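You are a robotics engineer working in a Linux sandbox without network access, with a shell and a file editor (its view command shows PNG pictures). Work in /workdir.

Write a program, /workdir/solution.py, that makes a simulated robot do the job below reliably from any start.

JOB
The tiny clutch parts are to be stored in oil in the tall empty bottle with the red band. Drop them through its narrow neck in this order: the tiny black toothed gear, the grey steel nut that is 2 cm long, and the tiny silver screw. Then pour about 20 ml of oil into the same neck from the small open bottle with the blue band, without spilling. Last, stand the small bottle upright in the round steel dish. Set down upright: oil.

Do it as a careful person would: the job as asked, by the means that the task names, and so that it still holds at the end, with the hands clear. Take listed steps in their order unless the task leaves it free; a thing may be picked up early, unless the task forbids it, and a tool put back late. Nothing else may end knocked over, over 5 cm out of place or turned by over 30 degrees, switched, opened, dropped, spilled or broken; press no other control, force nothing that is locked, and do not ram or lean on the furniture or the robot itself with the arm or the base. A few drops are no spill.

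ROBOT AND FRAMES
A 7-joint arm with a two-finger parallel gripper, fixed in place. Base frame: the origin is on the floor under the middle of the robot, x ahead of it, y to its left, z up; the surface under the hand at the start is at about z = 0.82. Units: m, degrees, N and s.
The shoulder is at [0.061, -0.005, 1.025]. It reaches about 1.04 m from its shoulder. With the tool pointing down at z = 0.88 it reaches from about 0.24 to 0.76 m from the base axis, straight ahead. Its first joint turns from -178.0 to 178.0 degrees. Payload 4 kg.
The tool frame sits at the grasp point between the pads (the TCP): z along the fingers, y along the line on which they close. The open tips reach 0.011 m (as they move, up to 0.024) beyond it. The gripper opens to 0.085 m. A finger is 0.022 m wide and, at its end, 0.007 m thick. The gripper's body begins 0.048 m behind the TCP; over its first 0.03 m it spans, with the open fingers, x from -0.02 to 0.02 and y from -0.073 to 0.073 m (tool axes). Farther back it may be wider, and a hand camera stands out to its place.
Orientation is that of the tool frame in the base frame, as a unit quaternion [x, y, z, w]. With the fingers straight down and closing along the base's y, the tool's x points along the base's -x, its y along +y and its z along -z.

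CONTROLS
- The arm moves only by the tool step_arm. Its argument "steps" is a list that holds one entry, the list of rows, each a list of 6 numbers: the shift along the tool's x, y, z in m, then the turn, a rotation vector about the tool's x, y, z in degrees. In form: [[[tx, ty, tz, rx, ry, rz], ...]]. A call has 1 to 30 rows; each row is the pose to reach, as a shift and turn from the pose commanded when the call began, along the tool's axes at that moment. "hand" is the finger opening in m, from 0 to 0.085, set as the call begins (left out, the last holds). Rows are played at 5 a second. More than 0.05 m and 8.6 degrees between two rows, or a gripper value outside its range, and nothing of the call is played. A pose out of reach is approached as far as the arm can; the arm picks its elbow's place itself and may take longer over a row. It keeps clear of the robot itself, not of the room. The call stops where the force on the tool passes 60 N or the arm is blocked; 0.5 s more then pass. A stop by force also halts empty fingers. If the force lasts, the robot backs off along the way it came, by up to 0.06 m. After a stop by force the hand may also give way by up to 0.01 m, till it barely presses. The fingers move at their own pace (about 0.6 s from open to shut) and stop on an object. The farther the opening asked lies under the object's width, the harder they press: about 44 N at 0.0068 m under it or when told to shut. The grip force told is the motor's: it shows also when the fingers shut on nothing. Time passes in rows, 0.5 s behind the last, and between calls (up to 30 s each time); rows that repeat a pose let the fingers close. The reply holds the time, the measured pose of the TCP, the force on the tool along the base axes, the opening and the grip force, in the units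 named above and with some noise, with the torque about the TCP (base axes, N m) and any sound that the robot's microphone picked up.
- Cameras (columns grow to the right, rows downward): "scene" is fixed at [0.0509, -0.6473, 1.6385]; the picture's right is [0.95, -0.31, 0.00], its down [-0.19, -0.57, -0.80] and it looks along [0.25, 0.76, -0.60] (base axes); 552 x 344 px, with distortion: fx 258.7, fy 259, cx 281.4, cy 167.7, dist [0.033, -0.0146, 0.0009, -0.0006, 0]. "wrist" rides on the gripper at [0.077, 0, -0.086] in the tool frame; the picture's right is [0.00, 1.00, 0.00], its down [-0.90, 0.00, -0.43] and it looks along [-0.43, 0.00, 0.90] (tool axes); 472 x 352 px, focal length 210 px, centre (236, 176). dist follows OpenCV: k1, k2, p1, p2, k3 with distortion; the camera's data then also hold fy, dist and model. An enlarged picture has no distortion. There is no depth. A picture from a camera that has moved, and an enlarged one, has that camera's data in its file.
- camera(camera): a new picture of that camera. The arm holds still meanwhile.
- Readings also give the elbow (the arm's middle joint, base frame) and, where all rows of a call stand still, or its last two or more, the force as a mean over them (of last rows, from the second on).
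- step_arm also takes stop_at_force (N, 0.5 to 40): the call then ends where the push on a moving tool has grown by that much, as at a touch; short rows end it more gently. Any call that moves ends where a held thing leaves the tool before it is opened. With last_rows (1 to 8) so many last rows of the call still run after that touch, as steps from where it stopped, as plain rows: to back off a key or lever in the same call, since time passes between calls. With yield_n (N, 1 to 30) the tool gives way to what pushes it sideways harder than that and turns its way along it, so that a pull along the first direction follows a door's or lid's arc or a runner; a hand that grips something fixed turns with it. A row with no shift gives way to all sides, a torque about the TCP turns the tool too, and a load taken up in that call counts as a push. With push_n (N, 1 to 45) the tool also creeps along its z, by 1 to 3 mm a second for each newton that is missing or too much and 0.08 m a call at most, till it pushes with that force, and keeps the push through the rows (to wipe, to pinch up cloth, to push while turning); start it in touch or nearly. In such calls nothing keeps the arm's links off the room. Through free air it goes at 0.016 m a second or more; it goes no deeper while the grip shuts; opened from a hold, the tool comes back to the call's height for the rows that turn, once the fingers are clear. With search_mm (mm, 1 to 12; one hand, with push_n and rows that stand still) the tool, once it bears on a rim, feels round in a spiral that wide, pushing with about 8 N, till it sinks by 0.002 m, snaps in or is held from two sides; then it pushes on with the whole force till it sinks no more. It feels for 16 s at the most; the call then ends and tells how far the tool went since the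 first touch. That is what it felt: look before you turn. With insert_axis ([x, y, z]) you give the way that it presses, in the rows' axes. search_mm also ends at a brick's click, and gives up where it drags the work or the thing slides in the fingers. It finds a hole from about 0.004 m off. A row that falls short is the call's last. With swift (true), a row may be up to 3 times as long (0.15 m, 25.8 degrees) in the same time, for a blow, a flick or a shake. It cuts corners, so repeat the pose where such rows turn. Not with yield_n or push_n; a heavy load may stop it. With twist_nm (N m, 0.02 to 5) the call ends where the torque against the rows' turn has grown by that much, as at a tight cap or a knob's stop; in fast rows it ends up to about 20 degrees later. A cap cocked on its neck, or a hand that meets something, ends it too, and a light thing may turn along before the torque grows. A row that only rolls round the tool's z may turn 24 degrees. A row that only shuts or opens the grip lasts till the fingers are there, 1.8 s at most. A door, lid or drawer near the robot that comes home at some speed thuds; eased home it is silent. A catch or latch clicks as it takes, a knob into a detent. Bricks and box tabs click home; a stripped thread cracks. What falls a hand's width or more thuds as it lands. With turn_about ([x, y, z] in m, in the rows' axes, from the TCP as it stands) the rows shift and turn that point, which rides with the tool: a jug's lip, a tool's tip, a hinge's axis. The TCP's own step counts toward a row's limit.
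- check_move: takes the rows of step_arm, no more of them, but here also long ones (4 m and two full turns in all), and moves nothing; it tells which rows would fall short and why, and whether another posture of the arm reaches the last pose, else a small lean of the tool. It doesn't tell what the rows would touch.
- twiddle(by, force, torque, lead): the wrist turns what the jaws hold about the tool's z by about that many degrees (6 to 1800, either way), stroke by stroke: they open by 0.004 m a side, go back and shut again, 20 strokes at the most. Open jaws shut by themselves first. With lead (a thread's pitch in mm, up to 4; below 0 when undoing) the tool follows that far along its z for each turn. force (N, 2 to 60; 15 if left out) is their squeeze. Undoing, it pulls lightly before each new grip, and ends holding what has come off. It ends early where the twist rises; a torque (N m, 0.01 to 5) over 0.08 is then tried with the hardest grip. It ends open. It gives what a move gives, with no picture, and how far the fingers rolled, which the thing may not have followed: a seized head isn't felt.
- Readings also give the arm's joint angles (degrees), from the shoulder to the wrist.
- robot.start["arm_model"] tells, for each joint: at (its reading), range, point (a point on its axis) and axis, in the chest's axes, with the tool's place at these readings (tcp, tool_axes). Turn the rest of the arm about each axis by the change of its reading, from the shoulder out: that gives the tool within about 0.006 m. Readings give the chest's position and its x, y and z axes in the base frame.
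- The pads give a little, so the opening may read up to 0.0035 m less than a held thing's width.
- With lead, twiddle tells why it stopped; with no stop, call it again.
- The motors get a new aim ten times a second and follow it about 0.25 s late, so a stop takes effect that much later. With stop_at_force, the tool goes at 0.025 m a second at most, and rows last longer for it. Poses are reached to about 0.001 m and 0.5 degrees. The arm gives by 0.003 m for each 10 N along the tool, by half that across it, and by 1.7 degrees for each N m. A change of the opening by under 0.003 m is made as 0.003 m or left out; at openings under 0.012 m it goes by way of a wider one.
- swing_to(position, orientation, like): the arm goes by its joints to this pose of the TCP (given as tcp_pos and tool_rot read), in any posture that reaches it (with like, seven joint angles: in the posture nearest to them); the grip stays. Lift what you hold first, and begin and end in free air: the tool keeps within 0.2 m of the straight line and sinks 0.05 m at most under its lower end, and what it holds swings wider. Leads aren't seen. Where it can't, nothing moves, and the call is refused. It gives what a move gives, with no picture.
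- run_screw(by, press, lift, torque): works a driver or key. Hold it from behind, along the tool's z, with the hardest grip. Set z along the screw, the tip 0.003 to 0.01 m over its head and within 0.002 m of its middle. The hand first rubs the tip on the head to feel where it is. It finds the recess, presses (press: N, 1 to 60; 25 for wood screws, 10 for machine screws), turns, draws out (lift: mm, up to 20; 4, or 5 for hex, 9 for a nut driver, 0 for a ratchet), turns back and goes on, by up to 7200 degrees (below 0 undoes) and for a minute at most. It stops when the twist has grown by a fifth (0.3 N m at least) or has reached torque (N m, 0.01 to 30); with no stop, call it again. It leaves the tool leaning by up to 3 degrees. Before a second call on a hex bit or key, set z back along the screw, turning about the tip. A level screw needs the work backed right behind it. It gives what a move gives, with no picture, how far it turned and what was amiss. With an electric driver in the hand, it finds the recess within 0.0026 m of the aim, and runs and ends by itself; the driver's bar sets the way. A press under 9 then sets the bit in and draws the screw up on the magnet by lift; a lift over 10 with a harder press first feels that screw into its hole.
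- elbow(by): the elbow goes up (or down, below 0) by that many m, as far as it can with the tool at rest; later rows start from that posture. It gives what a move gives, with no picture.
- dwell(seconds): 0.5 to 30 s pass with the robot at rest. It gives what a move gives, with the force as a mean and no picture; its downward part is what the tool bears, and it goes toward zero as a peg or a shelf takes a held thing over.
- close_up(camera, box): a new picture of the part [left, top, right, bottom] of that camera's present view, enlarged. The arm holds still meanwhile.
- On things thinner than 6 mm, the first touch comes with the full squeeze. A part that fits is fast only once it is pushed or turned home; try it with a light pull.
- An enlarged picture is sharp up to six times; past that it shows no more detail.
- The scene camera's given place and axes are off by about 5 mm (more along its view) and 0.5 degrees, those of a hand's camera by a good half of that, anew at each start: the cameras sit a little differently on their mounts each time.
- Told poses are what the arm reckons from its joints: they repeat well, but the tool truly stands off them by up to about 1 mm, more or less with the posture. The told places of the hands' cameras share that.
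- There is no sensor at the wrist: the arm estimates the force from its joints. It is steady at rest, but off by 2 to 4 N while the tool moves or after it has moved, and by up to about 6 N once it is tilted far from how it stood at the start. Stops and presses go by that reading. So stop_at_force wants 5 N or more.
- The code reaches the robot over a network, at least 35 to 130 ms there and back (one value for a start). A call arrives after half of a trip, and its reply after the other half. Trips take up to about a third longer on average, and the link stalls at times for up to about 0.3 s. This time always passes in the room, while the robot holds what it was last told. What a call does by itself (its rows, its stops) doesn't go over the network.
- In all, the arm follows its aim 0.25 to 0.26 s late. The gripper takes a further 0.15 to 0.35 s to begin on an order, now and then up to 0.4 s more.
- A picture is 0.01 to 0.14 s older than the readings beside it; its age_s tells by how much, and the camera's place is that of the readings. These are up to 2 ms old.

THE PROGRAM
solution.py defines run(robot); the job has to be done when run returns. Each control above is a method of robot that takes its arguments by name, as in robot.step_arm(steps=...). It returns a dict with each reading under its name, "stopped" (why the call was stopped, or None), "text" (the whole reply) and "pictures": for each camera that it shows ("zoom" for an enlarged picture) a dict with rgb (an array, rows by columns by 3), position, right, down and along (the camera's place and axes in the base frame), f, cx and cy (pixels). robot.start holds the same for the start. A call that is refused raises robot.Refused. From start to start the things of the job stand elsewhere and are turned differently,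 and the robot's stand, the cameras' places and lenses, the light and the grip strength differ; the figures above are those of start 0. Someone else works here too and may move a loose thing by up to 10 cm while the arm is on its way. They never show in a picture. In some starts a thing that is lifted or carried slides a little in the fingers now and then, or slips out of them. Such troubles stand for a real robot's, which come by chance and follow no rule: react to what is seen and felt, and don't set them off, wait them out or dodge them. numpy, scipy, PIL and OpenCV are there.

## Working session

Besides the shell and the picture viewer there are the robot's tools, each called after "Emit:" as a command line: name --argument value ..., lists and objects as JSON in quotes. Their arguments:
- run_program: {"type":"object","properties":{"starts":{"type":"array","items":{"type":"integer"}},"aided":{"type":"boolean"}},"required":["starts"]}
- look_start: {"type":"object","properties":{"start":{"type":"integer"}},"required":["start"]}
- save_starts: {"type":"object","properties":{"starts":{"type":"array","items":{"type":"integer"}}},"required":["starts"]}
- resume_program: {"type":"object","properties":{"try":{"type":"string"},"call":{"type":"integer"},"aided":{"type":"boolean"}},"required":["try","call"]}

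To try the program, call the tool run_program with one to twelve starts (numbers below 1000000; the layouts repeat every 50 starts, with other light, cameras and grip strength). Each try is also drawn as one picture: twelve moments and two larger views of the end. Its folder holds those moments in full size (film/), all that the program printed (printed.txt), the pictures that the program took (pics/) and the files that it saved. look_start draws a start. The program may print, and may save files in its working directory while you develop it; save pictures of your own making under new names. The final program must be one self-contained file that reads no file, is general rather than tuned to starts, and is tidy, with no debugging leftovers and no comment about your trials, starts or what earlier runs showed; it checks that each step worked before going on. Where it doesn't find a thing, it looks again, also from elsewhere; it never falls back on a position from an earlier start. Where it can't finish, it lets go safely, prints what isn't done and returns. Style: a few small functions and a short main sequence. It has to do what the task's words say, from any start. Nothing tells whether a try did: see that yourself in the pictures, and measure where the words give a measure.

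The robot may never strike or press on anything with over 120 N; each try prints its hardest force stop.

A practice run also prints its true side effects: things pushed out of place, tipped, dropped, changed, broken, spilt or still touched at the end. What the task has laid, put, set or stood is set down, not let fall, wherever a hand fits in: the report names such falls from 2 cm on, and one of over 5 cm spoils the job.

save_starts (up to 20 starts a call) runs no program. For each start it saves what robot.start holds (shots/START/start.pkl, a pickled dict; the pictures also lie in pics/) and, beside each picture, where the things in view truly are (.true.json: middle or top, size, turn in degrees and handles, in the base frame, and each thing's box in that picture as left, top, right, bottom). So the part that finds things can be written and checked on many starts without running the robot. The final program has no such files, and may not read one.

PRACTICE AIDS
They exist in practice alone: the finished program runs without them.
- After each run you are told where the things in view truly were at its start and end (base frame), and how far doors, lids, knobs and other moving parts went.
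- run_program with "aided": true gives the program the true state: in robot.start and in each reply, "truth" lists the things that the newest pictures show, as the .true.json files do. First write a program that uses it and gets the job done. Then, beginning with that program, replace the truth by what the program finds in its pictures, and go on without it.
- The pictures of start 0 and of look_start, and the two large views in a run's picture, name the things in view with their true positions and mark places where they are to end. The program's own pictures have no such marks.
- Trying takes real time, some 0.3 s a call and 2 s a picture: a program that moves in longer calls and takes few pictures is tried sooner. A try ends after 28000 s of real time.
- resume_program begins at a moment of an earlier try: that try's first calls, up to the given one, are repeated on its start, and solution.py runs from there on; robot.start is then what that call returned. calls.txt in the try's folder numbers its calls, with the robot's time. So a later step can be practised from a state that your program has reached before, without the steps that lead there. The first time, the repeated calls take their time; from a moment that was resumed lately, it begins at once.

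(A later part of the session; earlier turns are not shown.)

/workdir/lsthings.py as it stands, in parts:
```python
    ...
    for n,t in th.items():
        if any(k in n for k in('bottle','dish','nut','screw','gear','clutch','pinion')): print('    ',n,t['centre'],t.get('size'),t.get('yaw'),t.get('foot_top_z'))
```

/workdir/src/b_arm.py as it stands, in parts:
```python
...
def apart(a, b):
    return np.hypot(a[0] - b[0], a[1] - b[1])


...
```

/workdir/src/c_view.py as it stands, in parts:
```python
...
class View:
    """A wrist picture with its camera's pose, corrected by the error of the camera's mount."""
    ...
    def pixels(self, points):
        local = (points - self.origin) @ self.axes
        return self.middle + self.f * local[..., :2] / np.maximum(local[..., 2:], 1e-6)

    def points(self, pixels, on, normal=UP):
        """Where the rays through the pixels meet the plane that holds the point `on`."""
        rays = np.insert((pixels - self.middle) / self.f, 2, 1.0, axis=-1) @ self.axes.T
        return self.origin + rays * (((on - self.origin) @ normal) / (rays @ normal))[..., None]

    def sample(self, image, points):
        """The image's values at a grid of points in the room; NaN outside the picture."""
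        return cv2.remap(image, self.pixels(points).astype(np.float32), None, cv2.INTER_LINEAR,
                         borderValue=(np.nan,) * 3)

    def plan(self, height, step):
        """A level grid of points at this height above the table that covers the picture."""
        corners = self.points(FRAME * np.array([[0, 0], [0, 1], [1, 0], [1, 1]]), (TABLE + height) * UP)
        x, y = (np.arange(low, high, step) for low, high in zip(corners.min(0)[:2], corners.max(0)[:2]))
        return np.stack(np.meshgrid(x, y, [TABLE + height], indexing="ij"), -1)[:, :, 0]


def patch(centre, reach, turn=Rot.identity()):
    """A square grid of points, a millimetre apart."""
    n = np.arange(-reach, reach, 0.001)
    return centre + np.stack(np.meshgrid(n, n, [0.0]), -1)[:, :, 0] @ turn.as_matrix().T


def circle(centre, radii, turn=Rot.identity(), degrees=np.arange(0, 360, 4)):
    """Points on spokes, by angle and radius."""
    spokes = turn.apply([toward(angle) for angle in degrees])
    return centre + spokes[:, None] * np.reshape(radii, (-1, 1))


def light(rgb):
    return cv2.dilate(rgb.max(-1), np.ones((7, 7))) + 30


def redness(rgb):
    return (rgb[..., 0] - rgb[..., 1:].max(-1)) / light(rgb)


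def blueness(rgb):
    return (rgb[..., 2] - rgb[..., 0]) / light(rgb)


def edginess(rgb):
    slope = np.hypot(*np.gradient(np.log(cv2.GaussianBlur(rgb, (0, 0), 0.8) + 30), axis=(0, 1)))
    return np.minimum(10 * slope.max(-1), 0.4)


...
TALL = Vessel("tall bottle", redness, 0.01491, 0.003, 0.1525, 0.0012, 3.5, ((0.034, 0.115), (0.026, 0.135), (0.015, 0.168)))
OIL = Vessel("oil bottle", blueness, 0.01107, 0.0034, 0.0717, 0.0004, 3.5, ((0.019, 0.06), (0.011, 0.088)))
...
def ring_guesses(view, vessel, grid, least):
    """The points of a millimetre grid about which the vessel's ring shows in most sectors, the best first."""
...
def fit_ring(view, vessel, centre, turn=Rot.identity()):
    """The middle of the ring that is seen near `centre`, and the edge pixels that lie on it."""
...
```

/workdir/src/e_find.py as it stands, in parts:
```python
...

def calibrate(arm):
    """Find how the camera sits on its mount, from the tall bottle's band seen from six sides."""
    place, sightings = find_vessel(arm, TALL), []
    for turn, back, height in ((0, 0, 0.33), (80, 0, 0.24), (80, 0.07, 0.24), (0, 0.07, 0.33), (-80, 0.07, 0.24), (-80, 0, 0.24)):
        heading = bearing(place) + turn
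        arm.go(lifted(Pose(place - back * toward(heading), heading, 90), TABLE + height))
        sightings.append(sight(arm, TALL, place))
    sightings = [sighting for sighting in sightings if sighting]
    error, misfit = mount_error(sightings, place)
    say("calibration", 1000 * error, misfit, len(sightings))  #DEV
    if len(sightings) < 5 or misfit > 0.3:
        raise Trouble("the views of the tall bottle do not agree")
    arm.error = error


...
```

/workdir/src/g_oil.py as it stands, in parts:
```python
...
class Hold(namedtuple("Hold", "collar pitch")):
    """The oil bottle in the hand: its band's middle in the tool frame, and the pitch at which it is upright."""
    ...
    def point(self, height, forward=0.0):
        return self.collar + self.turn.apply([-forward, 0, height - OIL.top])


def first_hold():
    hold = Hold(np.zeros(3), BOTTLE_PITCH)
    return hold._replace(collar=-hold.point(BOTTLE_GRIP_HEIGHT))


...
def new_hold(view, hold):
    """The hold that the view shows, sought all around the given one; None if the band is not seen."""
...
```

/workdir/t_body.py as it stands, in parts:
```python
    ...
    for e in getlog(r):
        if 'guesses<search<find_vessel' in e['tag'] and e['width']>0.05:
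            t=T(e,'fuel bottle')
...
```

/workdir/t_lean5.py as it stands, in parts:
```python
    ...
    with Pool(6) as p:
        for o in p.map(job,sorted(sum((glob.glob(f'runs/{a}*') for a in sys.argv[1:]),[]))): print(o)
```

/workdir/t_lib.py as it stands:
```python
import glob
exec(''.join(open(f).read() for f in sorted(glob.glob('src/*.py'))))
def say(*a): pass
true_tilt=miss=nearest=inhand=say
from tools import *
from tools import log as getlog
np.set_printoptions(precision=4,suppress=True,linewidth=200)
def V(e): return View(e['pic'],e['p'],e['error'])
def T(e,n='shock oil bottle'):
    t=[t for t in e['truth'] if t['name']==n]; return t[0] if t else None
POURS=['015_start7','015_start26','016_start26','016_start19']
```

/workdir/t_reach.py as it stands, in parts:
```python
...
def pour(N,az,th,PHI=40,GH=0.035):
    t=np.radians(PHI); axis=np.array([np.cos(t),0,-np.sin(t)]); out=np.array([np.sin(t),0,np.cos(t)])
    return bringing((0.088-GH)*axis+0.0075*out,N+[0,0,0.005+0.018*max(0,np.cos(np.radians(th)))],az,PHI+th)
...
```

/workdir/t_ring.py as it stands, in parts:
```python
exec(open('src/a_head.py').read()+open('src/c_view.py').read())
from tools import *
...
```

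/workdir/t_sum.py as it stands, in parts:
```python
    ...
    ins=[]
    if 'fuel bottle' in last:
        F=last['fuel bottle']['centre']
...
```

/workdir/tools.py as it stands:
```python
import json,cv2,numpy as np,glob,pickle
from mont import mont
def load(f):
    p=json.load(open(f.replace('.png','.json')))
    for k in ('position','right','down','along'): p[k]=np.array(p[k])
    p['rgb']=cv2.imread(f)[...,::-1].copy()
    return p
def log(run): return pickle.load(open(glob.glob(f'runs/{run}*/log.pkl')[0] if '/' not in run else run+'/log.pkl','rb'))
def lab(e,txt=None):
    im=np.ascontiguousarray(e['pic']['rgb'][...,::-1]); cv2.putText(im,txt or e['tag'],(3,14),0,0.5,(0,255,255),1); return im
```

View /workdir/m.png

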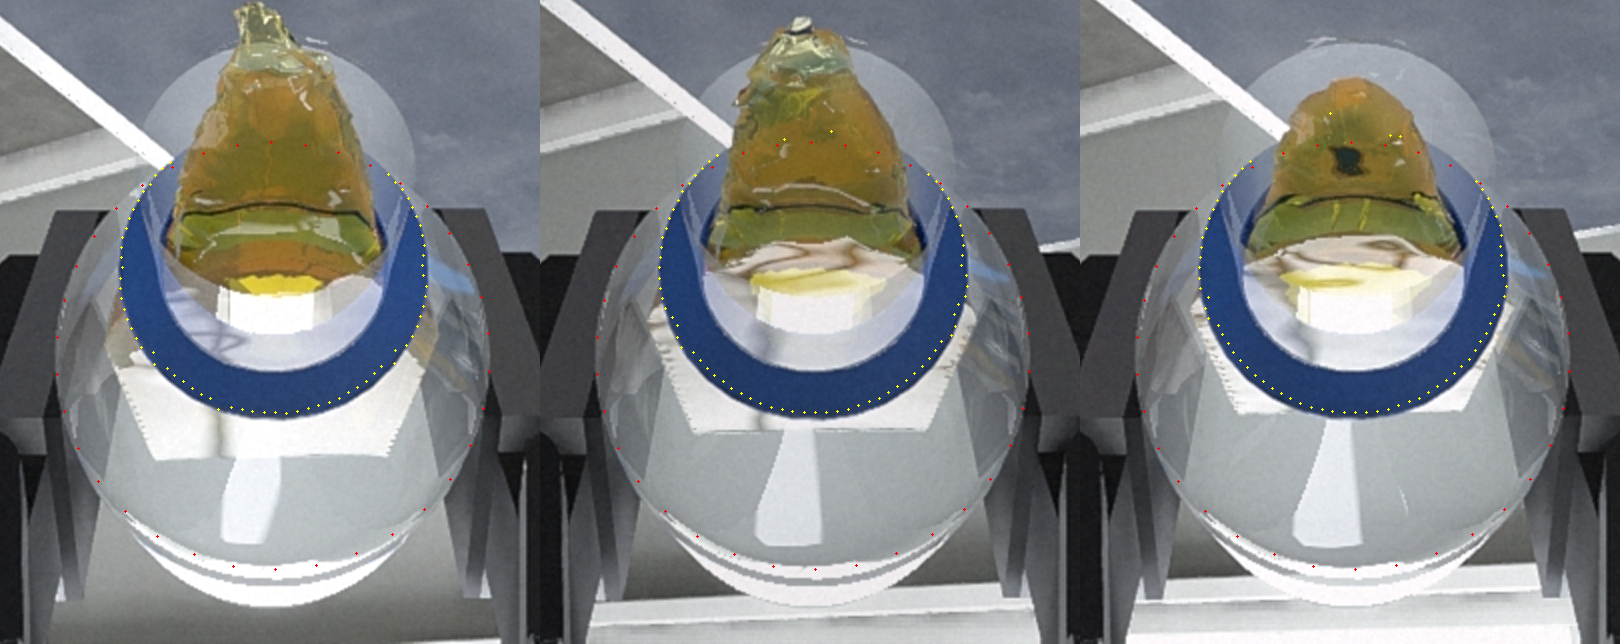

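```bash
cd /workdir && cat > t_norm.py <<'E'
import t_lib
from t_lib import *
import sys
runs=sorted(sum((glob.glob(f'runs/{a}*') for a in ('019','020','022','023')),[]))
old=t_lib.light
modes={'dilate':old,'const':lambda rgb:220.0,'blur':lambda rgb:cv2.blur(rgb.max(-1),(31,31))+60}
import collections
res=collections.defaultdict(list)
for r in runs:
    L=getlog(r)
    for k,e in enumerate(L):
        tag=e['tag']
        for ves,name in ((TALL,'fuel bottle'),(OIL,'shock oil bottle')):
            t=T(e,name)
            if not t or not t['centre'] or t['tilt']>1 or t['foot_top_z'][0]>0.826: continue
            v=V(e); top=np.r_[t['centre'][:2],t['foot_top_z'][0]+ves.top]; px=v.pixels(top)
            if tag.startswith('sight') and np.abs(px-[236,176]).max()<60 and 'calibrate' not in tag.split('<')[1] and k%2==0:
                for m,f in modes.items():
                    t_lib.light=f
                    g=ring_guesses(v,ves,patch(top,ves.radius+0.025),0.1)
                    if not g: res[ves.name,'sight',m].append((0,0,9)); continue
                    c,edge=fit_ring(v,ves,g[0]); res[ves.name,'sight',m].append((v.scores[0],len(edge),1000*apart(v.points(v.pixels(c),top),top)))
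            if tag.startswith('guesses<search<find_ve') and ves is OIL and 40<px[0]<432 and 40<px[1]<312 and k%2==0:
                for m,f in modes.items():
                    t_lib.light=f
                    g=ring_guesses(v,ves,v.plan(ves.top,0.001),0.1); ok=[s for p,s in zip(g,v.scores) if apart(p,top)<0.008]; bad=[s for p,s in zip(g,v.scores) if apart(p,top)>=0.008]
                    res[ves.name,'wide',m].append((max(ok,default=0),max(bad,default=0),0))
for k in sorted(res):
    a=np.array(res[k]); print(k,len(a),*[np.percentile(a[:,i],[0,5,50,95,100]).round(2) for i in range(3)])
E
time OMP_NUM_THREADS=1 python t_norm.py
```

```text
('oil bottle', 'sight', 'blur') 74 [1.01 1.01 1.01 1.01 1.01] [89. 90. 90. 90. 90.] [0.06 0.17 0.6  1.42 2.11]
('oil bottle', 'sight', 'const') 74 [1.01 1.01 1.01 1.01 1.01] [89. 90. 90. 90. 90.] [0.06 0.18 0.6  1.42 2.11]
('oil bottle', 'sight', 'dilate') 74 [1.   1.01 1.01 1.01 1.01] [88. 90. 90. 90. 90.] [0.06 0.18 0.6  1.42 2.11]
('oil bottle', 'wide', 'blur') 48 [0.67 0.91 1.01 1.01 1.01] [0.16 0.2  0.24 0.46 0.6 ] [0. 0. 0. 0. 0.]
('oil bottle', 'wide', 'const') 48 [0.84 0.98 1.01 1.01 1.01] [0.18 0.2  0.23 0.48 0.62] [0. 0. 0. 0. 0.]
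('oil bottle', 'wide', 'dilate') 48 [0.64 0.85 1.01 1.01 1.01] [0.12 0.17 0.2  0.41 0.54] [0. 0. 0. 0. 0.]
('tall bottle', 'sight', 'blur') 118 [0.39 0.74 0.87 1.01 1.01] [51.  59.  81.5 90.  90. ] [0.06 0.12 0.61 1.41 2.35]
('tall bottle', 'sight', 'const') 118 [0.58 0.76 0.91 1.01 1.01] [33.   58.85 86.   90.   90.  ] [0.06 0.12 0.61 1.57 2.35]
('tall bottle', 'sight', 'dilate') 118 [0.43 0.74 0.85 1.01 1.01] [51.  59.  75.5 90.  90. ] [0.06 0.12 0.61 1.39 2.35]
real	1m16.683s
user	1m15.801s
sys	0m0.871s
```

```bash
cd /workdir && python - <<'E'
def cut(f,a,b,new):
    s=open(f).read(); i=s.index(a); j=s.index(b,i) if b else len(s); open(f,'w').write(s[:i]+new+s[j:])
cut('src/c_view.py','def light(','def edginess(','''def redness(rgb):
    return (rgb[..., 0] - rgb[..., 1:].max(-1)) / 220


def blueness(rgb):
    return (rgb[..., 2] - rgb[..., 0]) / 220


''')
E
cat > t_lean7.py <<'E'
# reference holds for all track views: collar fitted with the true lean
from t_lib import *
import pickle
out=[]
for r in sorted(sum((glob.glob(f'runs/{a}*') for a in ('019','020','021','022','023')),[])):
    hold=None
    for k,e in enumerate(getlog(r)):
        if not e['tag'].startswith('track') or not T(e) or e['pic']['f']<400: continue
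        v=V(e); t=T(e)
        z=v.tool.apply([0,0,1]); x=v.tool.apply([1,0,0]); pitch=np.degrees(np.arctan2(-z[2],x[2]))
        if hold is None: hold=new_hold(v,first_hold())
        top=v.tcp+v.tool.apply(hold.collar); c,edge=fit_ring(v,OIL,top,v.tool*hold.turn); d=1000*np.linalg.norm(c-top)
        slid=len(edge)<=40 or d>1.2
        if slid: old=hold; hold=new_hold(v,hold) or hold
        tp=min((pitch-t['tilt'],pitch+t['tilt']),key=lambda p:abs(p-hold.pitch))
        if slid and t['tilt']>60: print(r[5:],e['n'],f"tilt {t['tilt']} edges {len(edge)} d {d:.1f} pitch {old.pitch}->{hold.pitch} true {tp:.1f}")
        h=hold._replace(pitch=tp); c,edge=fit_ring(v,OIL,v.tcp+v.tool.apply(h.collar),v.tool*h.turn)
        if abs(tp-40)>2.5 or k%6==0:
            out.append(dict(r=r[5:],n=e['n'],v={**v.__dict__,'picture':None,'rgb':v.rgb.astype(np.uint8)},hold=(v.tool.inv().apply(c-v.tcp),tp),true=tp,tilt=t['tilt'],edges=len(edge),d=d,slid=slid))
pickle.dump(out,open('lean_data.pkl','wb')); print(len(out),np.percentile([o['edges'] for o in out],[0,2,10,50]),np.percentile([o['d'] for o in out if not o['slid']],[50,90,98,100]))
E
time OMP_NUM_THREADS=1 python t_lean7.py
```

```text
023_start2 122 tilt 84 edges 67 d 3.7 pitch 40.0->37.0 true 36.0
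391 [57. 59. 66. 89.] [0.3106 0.6109 0.8725 1.0995]
real	0m33.156s
user	0m31.954s
sys	0m0.872s
```

```bash
cd /workdir && cat > t_lean8.py <<'E'
from t_lib import *
import pickle
D=pickle.load(open('lean_data.pkl','rb'))
P=np.arange(15,70,0.5); DEG=np.arange(0,360,4)
S={}
for h,r0,r1 in ((0.053,0.0186,0.0192),(0.054,0.0185,0.0191),(0.055,0.0182,0.0188),(0.054,0.0186,0.0190)):
    A=[]
    for o in D:
        v=View.__new__(View); v.__dict__=dict(o['v']); v.rgb=v.rgb.astype(np.float32); c=o['hold'][0]
        if 'pts' not in o: pass
        pts=np.concatenate([circle(v.tcp+v.tool.apply(Hold(c,p).point(h)),[r0,r1],v.tool*Hold(c,p).turn,DEG) for p in P])
        A.append(np.nan_to_num(np.abs(np.diff(np.log(v.sample(v.rgb,pts)+30),axis=1)).max(-1)).reshape(len(P),len(DEG)))
    S[h,r0]=np.array(A)
pickle.dump((S,P,DEG),open('/tmp/S.pkl','wb'))
E
time OMP_NUM_THREADS=1 python t_lean8.py; cat > t_lean9.py <<'E'
import pickle,numpy as np
D=pickle.load(open('lean_data.pkl','rb')); S,P,DEG=pickle.load(open('/tmp/S.pkl','rb'))
true=np.array([o['true'] for o in D]); pour=np.array([o['tilt']>70 for o in D]); keep=np.array([o['r']!='019_start3' for o in D])
a=np.abs((DEG+180)%360-180); res=[]
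for k,A in S.items():
    for name,m in dict(both=(a<=60)|(a>=120),near=a<=60,near80=a<=80,mid=(a>=28)&(a<=72),mids=((a>=28)&(a<=72))|((a>=108)&(a<=140)),all=a>=0,nofar=a<=140,diag=(a>=36)&(a<=140)).items():
        for cap in (0.04,0.07,0.1,0.2):
            e=P[A[:,:,m].clip(0,cap).mean(-1).argmax(1)]-true
            res.append(((np.abs(e[keep])>2.5).sum(),(np.abs(e[keep&pour])>2.5).sum(),round(np.abs(e[keep]).max(),1),round(np.median(e),2),round(np.percentile(np.abs(e[keep]),90),1),k,name,cap))
print(len(true),pour.sum(),(np.abs(true-40)>2.5).sum())
for r in sorted(res)[:12]: print(*r)
print(*[r for r in res if r[5:]==((0.053,0.0186),'both',0.1)][0])
E
python t_lean9.py
```

```text
391 221 141
0 0 2.1 -0.11 0.8 (0.053, 0.0186) mids 0.2
0 0 2.4 -0.78 1.4 (0.054, 0.0185) diag 0.2
0 0 2.4 -0.74 1.5 (0.054, 0.0185) diag 0.1
0 0 2.4 -0.7 1.4 (0.054, 0.0185) mids 0.2
0 0 2.4 -0.69 1.4 (0.054, 0.0185) mids 0.1
0 0 2.4 -0.67 1.5 (0.054, 0.0185) diag 0.07
0 0 2.4 -0.66 1.3 (0.054, 0.0186) diag 0.07
0 0 2.4 -0.64 1.3 (0.054, 0.0186) diag 0.1
0 0 2.4 -0.64 1.3 (0.054, 0.0186) mids 0.1
0 0 2.4 -0.63 1.3 (0.054, 0.0186) diag 0.2
0 0 2.4 -0.63 1.3 (0.054, 0.0186) mids 0.2
0 0 2.5 -0.15 1.3 (0.053, 0.0186) mids 0.04
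11 5 9.0 0.07 1.0 (0.053, 0.0186) both 0.1
real	1m1.873s
user	1m1.492s
sys	0m0.255s
```

```bash
cd /workdir && wc -l src/*.py && cat build.py
```

```text
   27 src/a_head.py
  200 src/b_arm.py
  127 src/c_view.py
   90 src/d_parts.py
   96 src/e_find.py
   98 src/f_drop.py
  191 src/g_oil.py
   33 src/h_main.py
  862 total
import sys,glob,re
core=''.join(open(f).read() for f in sorted(glob.glob('src/*.py')))
if len(sys.argv)>1 and sys.argv[1]=='final':
    core=''.join(l for l in core.splitlines(True) if not l.rstrip().endswith('#DEV'))
else:
    core+=''.join('\n\n'+open(f).read() for f in sys.argv[1:])+open('dev_hook.py').read()
open('solution.py','w').write(core); compile(core,'solution.py','exec'); print(len(core.splitlines()),'lines')
```

```bash
cd /workdir && cat src/a_head.py src/b_arm.py src/c_view.py
```

```text
"""Drop the gear, the nut and the screw into the tall bottle, pour oil on them, stand the oil bottle in the dish."""
from collections import namedtuple
from itertools import product

import cv2
import numpy as np
from scipy.optimize import least_squares
from scipy.spatial.transform import Rotation as Rot

UP = np.array([0.0, 0.0, 1.0])
SHOULDER = np.array([0.06, 0.0, 1.025])
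UPPER_ARM, FOREARM, WRIST_TO_TCP, TIP = 0.4208, 0.3143, 0.3095, 0.024
CAMERA_PLACE = np.array([0.0764, 0.0, -0.0866])
CAMERA_TURN = Rot.from_euler("YZ", [-25.53, 90], degrees=True)
FOCAL, FRAME = 209.5, np.array([472, 352])

TABLE = 0.82
MIDDLE = np.array([0.47, 0.0, TABLE])
SAFE_HEIGHT, CARRY_HEIGHT = TABLE + 0.23, TABLE + 0.25
NECK_TOP, DISH_FLOOR = 0.168, 0.004
LIP_HEIGHT, LIP_RADIUS = 0.088, 0.0075
PART_OPENING, BOTTLE_OPENING, BOTTLE_GRIP_HEIGHT, BOTTLE_PITCH = 0.015, 0.056, 0.035, 40
OIL_ML, ML_PER_DEGREE, DEGREES_TO_LIP = 20, 2.05, 2.8


class Trouble(Exception):
    """A step did not work."""


# ---------------------------------------------------------------- poses

class Pose(namedtuple("Pose", "point heading pitch")):
    """The TCP's place, with the fingers pointing along `heading` and `pitch` degrees down, the camera on top."""

    @property
    def turn(self):
        return Rot.from_euler("ZYZ", [self.heading, 90 + self.pitch, 180], degrees=True)

    def shifted(self, by):
        return self._replace(point=self.point + by)

    def at_height(self, z):
        return self._replace(point=np.r_[self.point[:2], z])

    def backed(self, by):
        return self.shifted(self.turn.apply([0, 0, -by]))


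def bringing(offset, target, heading, pitch):
    """The pose that brings a point of the tool frame to the target."""
    pose = Pose(np.array(target), heading, pitch)
    return pose.shifted(-pose.turn.apply(offset))


def toward(heading):
    return np.array([np.cos(np.radians(heading)), np.sin(np.radians(heading)), 0.0])


def bearing(point):
    return np.degrees(np.arctan2(point[1] - SHOULDER[1], point[0] - SHOULDER[0]))


def apart(a, b):
    return np.hypot(a[0] - b[0], a[1] - b[1])


def joints(pose):
    """The joint angles that reach the pose with the elbow up."""
    wrist = pose.backed(WRIST_TO_TCP).point - SHOULDER
    bend = np.arccos(np.clip((wrist @ wrist - UPPER_ARM ** 2 - FOREARM ** 2) / (2 * UPPER_ARM * FOREARM), -1, 1))
    swing = np.arctan2(wrist[1], wrist[0])
    lean = (np.arctan2(np.hypot(*wrist[:2]), wrist[2])
            - np.arctan2(FOREARM * np.sin(bend), UPPER_ARM + FOREARM * np.cos(bend)))
    hand = (Rot.from_euler("ZY", [swing, lean + bend]).inv() * pose.turn * Rot.from_euler("z", np.pi)).as_euler("ZYZ")
    return np.degrees([swing, lean, 0, bend, -hand[0], hand[1], -hand[2]])


def reachable(*poses):
    for pose in poses:
        angles = joints(pose)
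        if (np.abs(angles) > [120, 120, 1, 138, 150, 114, 170]).any() or angles[3] < 14 or angles[5] < 12:
            return False
        if apart(pose.backed(WRIST_TO_TCP).point, SHOULDER) < 0.08:
            return False
    return True


def between(start, goal, count):
    return [Pose(*(a + (b - a) * k / count for a, b in zip(start, goal))) for k in range(1, count + 1)]


def at_reach(pose, reach):
    return pose._replace(point=SHOULDER + reach * toward(bearing(pose.point))).at_height(pose.point[2])


def arc(start, goal):
    """Poses on an arc about the shoulder."""
    reaches, angles = (np.linspace(f(start.point), f(goal.point), 7)[1:] for f in (lambda p: apart(p, SHOULDER), bearing))
    return [pose._replace(point=SHOULDER + reach * toward(angle)).at_height(pose.point[2])
            for pose, reach, angle in zip(between(start, goal, 6), reaches, angles)]


def way(start, goal):
    """The arc between two poses, or a wider one where the hand has room to turn."""
    if reachable(*arc(start, goal)):
        return arc(start, goal)
    return [at_reach(start, 0.48), *arc(at_reach(start, 0.48), at_reach(goal, 0.48)), goal]


def lifted(pose, z):
    """The pose raised to z, leaning outward as far as the arm's reach asks."""
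    options = [pose.at_height(max(z, pose.point[2]))._replace(pitch=pose.pitch - lean) for lean in (0, 7, 14, 21, 28)]
    return next(filter(reachable, options), options[0]) if pose.pitch > 60 else options[0]


# ---------------------------------------------------------------- room for the hand

def hand_balls(pose, opening):
    """Centres and radii of balls that cover the fingers, the hand and the forearm."""
    y, z = opening / 2, np.interp(opening, [0.016, 0.06, 0.085], [TIP, 0.019, 0.011])
    half = [(x, y + 0.0035, z - 0.0035, 0.0035) for x in (-0.0075, 0, 0.0075)]
    half += [(x, y + 0.009, z - 0.012, 0.005) for x in (-0.004, 0.004)]
    half += [(0, y + 0.01, z - 0.035, 0.012), (0, 0.042 + y / 3, -0.055, 0.019), (0, 0, -0.09, 0.042),
             (0.08, 0.02, -0.1, 0.026), (-0.038, 0.012, -0.1, 0.025), (0.05, 0.02, -0.16, 0.036),
             (0, 0, -0.16, 0.047), (0, 0, -0.21, 0.05), (0, 0, -0.26, 0.055), (0, 0, -WRIST_TO_TCP, 0.06)]
    balls = np.vstack([half, np.array(half) * [1, -1, 1, 1]])
    swing, lean = np.radians(joints(pose)[:2])
    elbow = SHOULDER + UPPER_ARM * Rot.from_euler("ZY", [swing, lean]).apply(UP)
    forearm = np.linspace(pose.backed(WRIST_TO_TCP).point, elbow, 5)
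    return np.vstack([pose.point + pose.turn.apply(balls[:, :3]), forearm]), np.r_[balls[:, 3], [0.06] * 5]


def room(pose, opening, places):
    """The least gap between the arm and the vessels, given as {vessel: place}."""
    centres, radii = hand_balls(pose, opening)
    gaps = [np.hypot(np.maximum(np.hypot(*(centres - place)[:, :2].T) - radius, 0),
                     np.maximum(centres[:, 2] - TABLE - top, 0)) - radii
            for vessel, place in places.items() for radius, top in vessel.outline]
    return np.min(gaps, initial=1.0)


# ---------------------------------------------------------------- the arm

class Arm:
    """The arm with its gripper and camera, where it has seen the vessels, and how it holds the oil bottle."""

    def __init__(self, robot):
        self.robot, self.reply = robot, robot.start
        self.error, self.places, self.hold, self.firm = np.zeros(6), {}, None, False
        self.part_place, self.taken_at, self.last_tilt = MIDDLE, None, None

    @property
    def pose(self):
        point, axes = np.array(self.reply["tcp_pos"]), Rot.from_quat(self.reply["tool_rot"]).as_matrix().T
        heading = np.degrees(np.arctan2(axes[1][1], axes[1][0])) + 90
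        heading = (heading - bearing(point) + 180) % 360 - 180 + bearing(point)
        return Pose(point, heading, np.degrees(np.arctan2(-axes[2][2], axes[2] @ toward(heading))))

    @property
    def side(self):
        return 1 if self.pose.heading > bearing(self.pose.point) else -1

    @property
    def holding(self):
        return self.reply["width"] > 0.002 and self.reply["finger_force"] > 5

    def swing(self, pose):
        self.reply = self.robot.swing_to(position=pose.point.tolist(), orientation=pose.turn.as_quat().tolist(),
                                         like=joints(pose).tolist())

    def play(self, goals, step=0.04, turn=7.0, **options):
        """Go through the goals on straight lines; return the poses that were not reached."""
        if self.hold:
            step, turn = min(step, 0.025), min(turn, 5)
        poses = [self.pose]
        for goal in goals:
            last = poses[-1]
            rows = max(np.linalg.norm(goal.point - last.point) / step,
                       np.hypot(goal.heading - last.heading, goal.pitch - last.pitch) / turn)
            poses += between(last, goal, int(rows) + 1)
        for first in range(1, len(poses), 29):
            part, here = poses[first:first + 29], self.pose.point
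            back = Rot.from_quat(self.reply["tool_rot"]).inv()
            rows = [[*back.apply(p.point - here), *(back * p.turn).as_rotvec(degrees=True)] for p in part + part[-1:]]
            self.reply = self.robot.step_arm(steps=[np.array(rows).tolist()], **options)
            if self.reply["stopped"] or np.linalg.norm(self.pose.point - part[-1].point) > 0.005:
                return poses[first + np.argmin([np.linalg.norm(p.point - self.pose.point) for p in part]):]
        return []

    def go(self, *goals, **options):
        """Move through free air, or with stop_at_force until something is touched."""
        for _ in range(3):
            loaded = self.holding
            goals = self.play(goals, **options)
            if loaded and not self.holding:
                raise Trouble("what the fingers held slipped out")
            stop = self.reply["stopped"] or ""
            if not goals or "stop_at_force" in options and "left the tool" not in stop:
                return
            if stop and "left the tool" not in stop:
                break
        raise Trouble("the arm did not get where it was sent")

    def rise(self):
        start, height = self.pose, CARRY_HEIGHT if self.hold else SAFE_HEIGHT
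        if start.point[2] < height - 0.01:
            self.go(start.at_height(min(start.point[2] + 0.06, height)), lifted(start, height))

    def travel(self, goal):
        """Go to the goal by a way above the bottles."""
        self.rise()
        above = lifted(goal, CARRY_HEIGHT if self.hold else SAFE_HEIGHT)
        self.go(*way(self.pose, above), goal.at_height(min(goal.point[2] + 0.06, above.point[2])), goal)

    def grip(self, opening):
        self.reply = self.robot.step_arm(steps=[[[0.0] * 6] * 5], hand=opening)

    def wait(self, seconds):
        self.reply = self.robot.dwell(seconds=seconds)

    def look(self, point, zoom):
        """An enlarged picture about the point."""
        local = CAMERA_TURN.inv().apply(self.pose.turn.inv().apply(point - self.pose.point) - CAMERA_PLACE)
        size = np.ceil(FRAME / zoom)
        corner = np.clip(np.round(FRAME / 2 + FOCAL * local[:2] / local[2] - size / 2), 0, FRAME - size)
        reply = self.robot.close_up(camera="wrist", box=np.r_[corner, corner + size].astype(int).tolist())
        return View(reply["pictures"]["zoom"], self.pose.point, self.error)


# ---------------------------------------------------------------- pictures

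class View:
    """A wrist picture with its camera's pose, corrected by the error of the camera's mount."""

    def __init__(self, picture, tcp, error):
        self.picture, self.tcp = picture, np.array(tcp)
        self.rgb = picture["rgb"].astype(np.float32)
        told = Rot.from_matrix(np.column_stack([picture["right"], picture["down"], picture["along"]]))
        self.tool = told * CAMERA_TURN.inv()
        self.origin = self.tcp + self.tool.apply(CAMERA_PLACE + error[:3])
        self.axes = (told * Rot.from_rotvec(error[3:])).as_matrix()
        self.f, self.middle = picture["f"], np.array([picture["cx"], picture["cy"]]) - 0.5

    def pixels(self, points):
        local = (points - self.origin) @ self.axes
        return self.middle + self.f * local[..., :2] / np.maximum(local[..., 2:], 1e-6)

    def points(self, pixels, on, normal=UP):
        """Where the rays through the pixels meet the plane that holds the point `on`."""
        rays = np.insert((pixels - self.middle) / self.f, 2, 1.0, axis=-1) @ self.axes.T
        return self.origin + rays * (((on - self.origin) @ normal) / (rays @ normal))[..., None]

    def sample(self, image, points):
        """The image's values at a grid of points in the room; NaN outside the picture."""
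        return cv2.remap(image, self.pixels(points).astype(np.float32), None, cv2.INTER_LINEAR,
                         borderValue=(np.nan,) * 3)

    def plan(self, height, step):
        """A level grid of points at this height above the table that covers the picture."""
        corners = self.points(FRAME * np.array([[0, 0], [0, 1], [1, 0], [1, 1]]), (TABLE + height) * UP)
        x, y = (np.arange(low, high, step) for low, high in zip(corners.min(0)[:2], corners.max(0)[:2]))
        return np.stack(np.meshgrid(x, y, [TABLE + height], indexing="ij"), -1)[:, :, 0]


def patch(centre, reach, turn=Rot.identity()):
    """A square grid of points, a millimetre apart."""
    n = np.arange(-reach, reach, 0.001)
    return centre + np.stack(np.meshgrid(n, n, [0.0]), -1)[:, :, 0] @ turn.as_matrix().T


def circle(centre, radii, turn=Rot.identity(), degrees=np.arange(0, 360, 4)):
    """Points on spokes, by angle and radius."""
    spokes = turn.apply([toward(angle) for angle in degrees])
    return centre + spokes[:, None] * np.reshape(radii, (-1, 1))


def redness(rgb):
    return (rgb[..., 0] - rgb[..., 1:].max(-1)) / 220


def blueness(rgb):
    return (rgb[..., 2] - rgb[..., 0]) / 220


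def edginess(rgb):
    slope = np.hypot(*np.gradient(np.log(cv2.GaussianBlur(rgb, (0, 0), 0.8) + 30), axis=(0, 1)))
    return np.minimum(10 * slope.max(-1), 0.4)


# ---------------------------------------------------------------- the vessels, each known by a ring

Vessel = namedtuple("Vessel", "name mark radius width top thickness zoom outline")
TALL = Vessel("tall bottle", redness, 0.01491, 0.003, 0.1525, 0.0012, 3.5, ((0.034, 0.115), (0.026, 0.135), (0.015, 0.168)))
OIL = Vessel("oil bottle", blueness, 0.01107, 0.0034, 0.0717, 0.0004, 3.5, ((0.019, 0.06), (0.011, 0.088)))
DISH = Vessel("dish", edginess, 0.059, 0.003, 0.025, 0.0, 2, ((0.058, 0.025),))
CUES = {TALL: (TALL._replace(mark=edginess, radius=0.0355, top=0.112), TALL), OIL: (OIL,), DISH: (DISH,)}


def ring_guesses(view, vessel, grid, least):
    """The points of a millimetre grid about which the vessel's ring shows in most sectors, the best first."""
    image, r = np.nan_to_num(view.sample(vessel.mark(view.rgb), grid)).clip(0.05, 1), vessel.radius
    n = np.arange(-round(1000 * r) - 4, round(1000 * r) + 5) / 1000
    radius, sector = np.hypot(*np.meshgrid(n, n)), np.floor(np.arctan2(*np.meshgrid(n, n)) * 6 / np.pi) % 12
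    bands = [(r - vessel.width, r), (0.001, r - 0.005), (r + 0.001, r + 0.004)]
    score = 0
    for k in range(12):
        masks = [(sector == k) & (radius > inner) & (radius < outer) for inner, outer in bands]
        ring, *beside = (cv2.filter2D(image, -1, mask / mask.sum()) for mask in masks)
        score += np.clip((ring - np.max(beside, 0)) / 0.12, -1, 1) / 12
    score += 0.01 * cv2.blur(score, (5, 5))
    peaks = (score == cv2.dilate(score, np.ones((21, 21)))) & (score > least)
    view.scores = np.sort(score[peaks])[::-1]  #DEV
    return list(grid[peaks][np.argsort(-score[peaks])])


def outer_edge(view, image, centre, radius, span, turn):
    """Pixels at which the image falls most steeply on spokes that cross a circle."""
    spokes = circle(centre, radius + np.linspace(-span, span, 61), turn)
    profile = cv2.GaussianBlur(view.sample(image, spokes), (7, 1), 1.2)
    fall = np.nan_to_num(profile[:, :-6] - profile[:, 6:])
    weight = np.maximum(fall - 0.6 * fall.max(1, keepdims=True), 0)
    weight[np.abs(np.arange(fall.shape[1]) - fall.argmax(1)[:, None]) > 5] = 0
    good = fall.max(1) > 0.07
    return view.pixels((spokes[good, 3:-3] * weight[good, :, None]).sum(1) / weight[good].sum(1)[:, None])


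def ring_misfit(view, edge, centre, vessel, axis=UP):
    """How far the edge pixels lie outside the outline of the ring whose top is at `centre`, in mm."""
    faces = (centre, centre - vessel.thickness * axis)
    reach = [np.linalg.norm(view.points(edge, face, axis) - face, axis=1) for face in faces]
    return 1000 * (np.minimum(*reach) - vessel.radius)


def fit_ring(view, vessel, centre, turn=Rot.identity()):
    """The middle of the ring that is seen near `centre`, and the edge pixels that lie on it."""
    def misfit(middle):
        return ring_misfit(view, edge, middle, vessel, turn.apply(UP))

    for span, scale in ((0.003, 0.2), (0.0015, 0.07)):
        edge = outer_edge(view, vessel.mark(view.rgb), centre, vessel.radius, span, turn)
        if len(edge) < 30:
            return centre, ()
        centre = least_squares(misfit, centre, loss="cauchy", f_scale=scale, x_scale=0.001).x
    return centre, edge[np.abs(misfit(centre)) < 0.3]


def mount_error(sightings, place):
    """The error of the camera's mount that best explains sightings of the tall bottle, and the misfit left."""
    def misfits(x):
        top = np.r_[x[6:], TABLE + TALL.top]
        return np.concatenate([ring_misfit(View(view.picture, view.tcp, x[:6]), edge, top, TALL)
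                               for view, edge in sightings] + [x[:3] / 0.003, x[3:6] / 0.005])
    fit = least_squares(misfits, np.r_[np.zeros(6), place[:2]], x_scale=0.001)
    return fit.x[:6], np.sqrt(np.mean(fit.fun ** 2))
```

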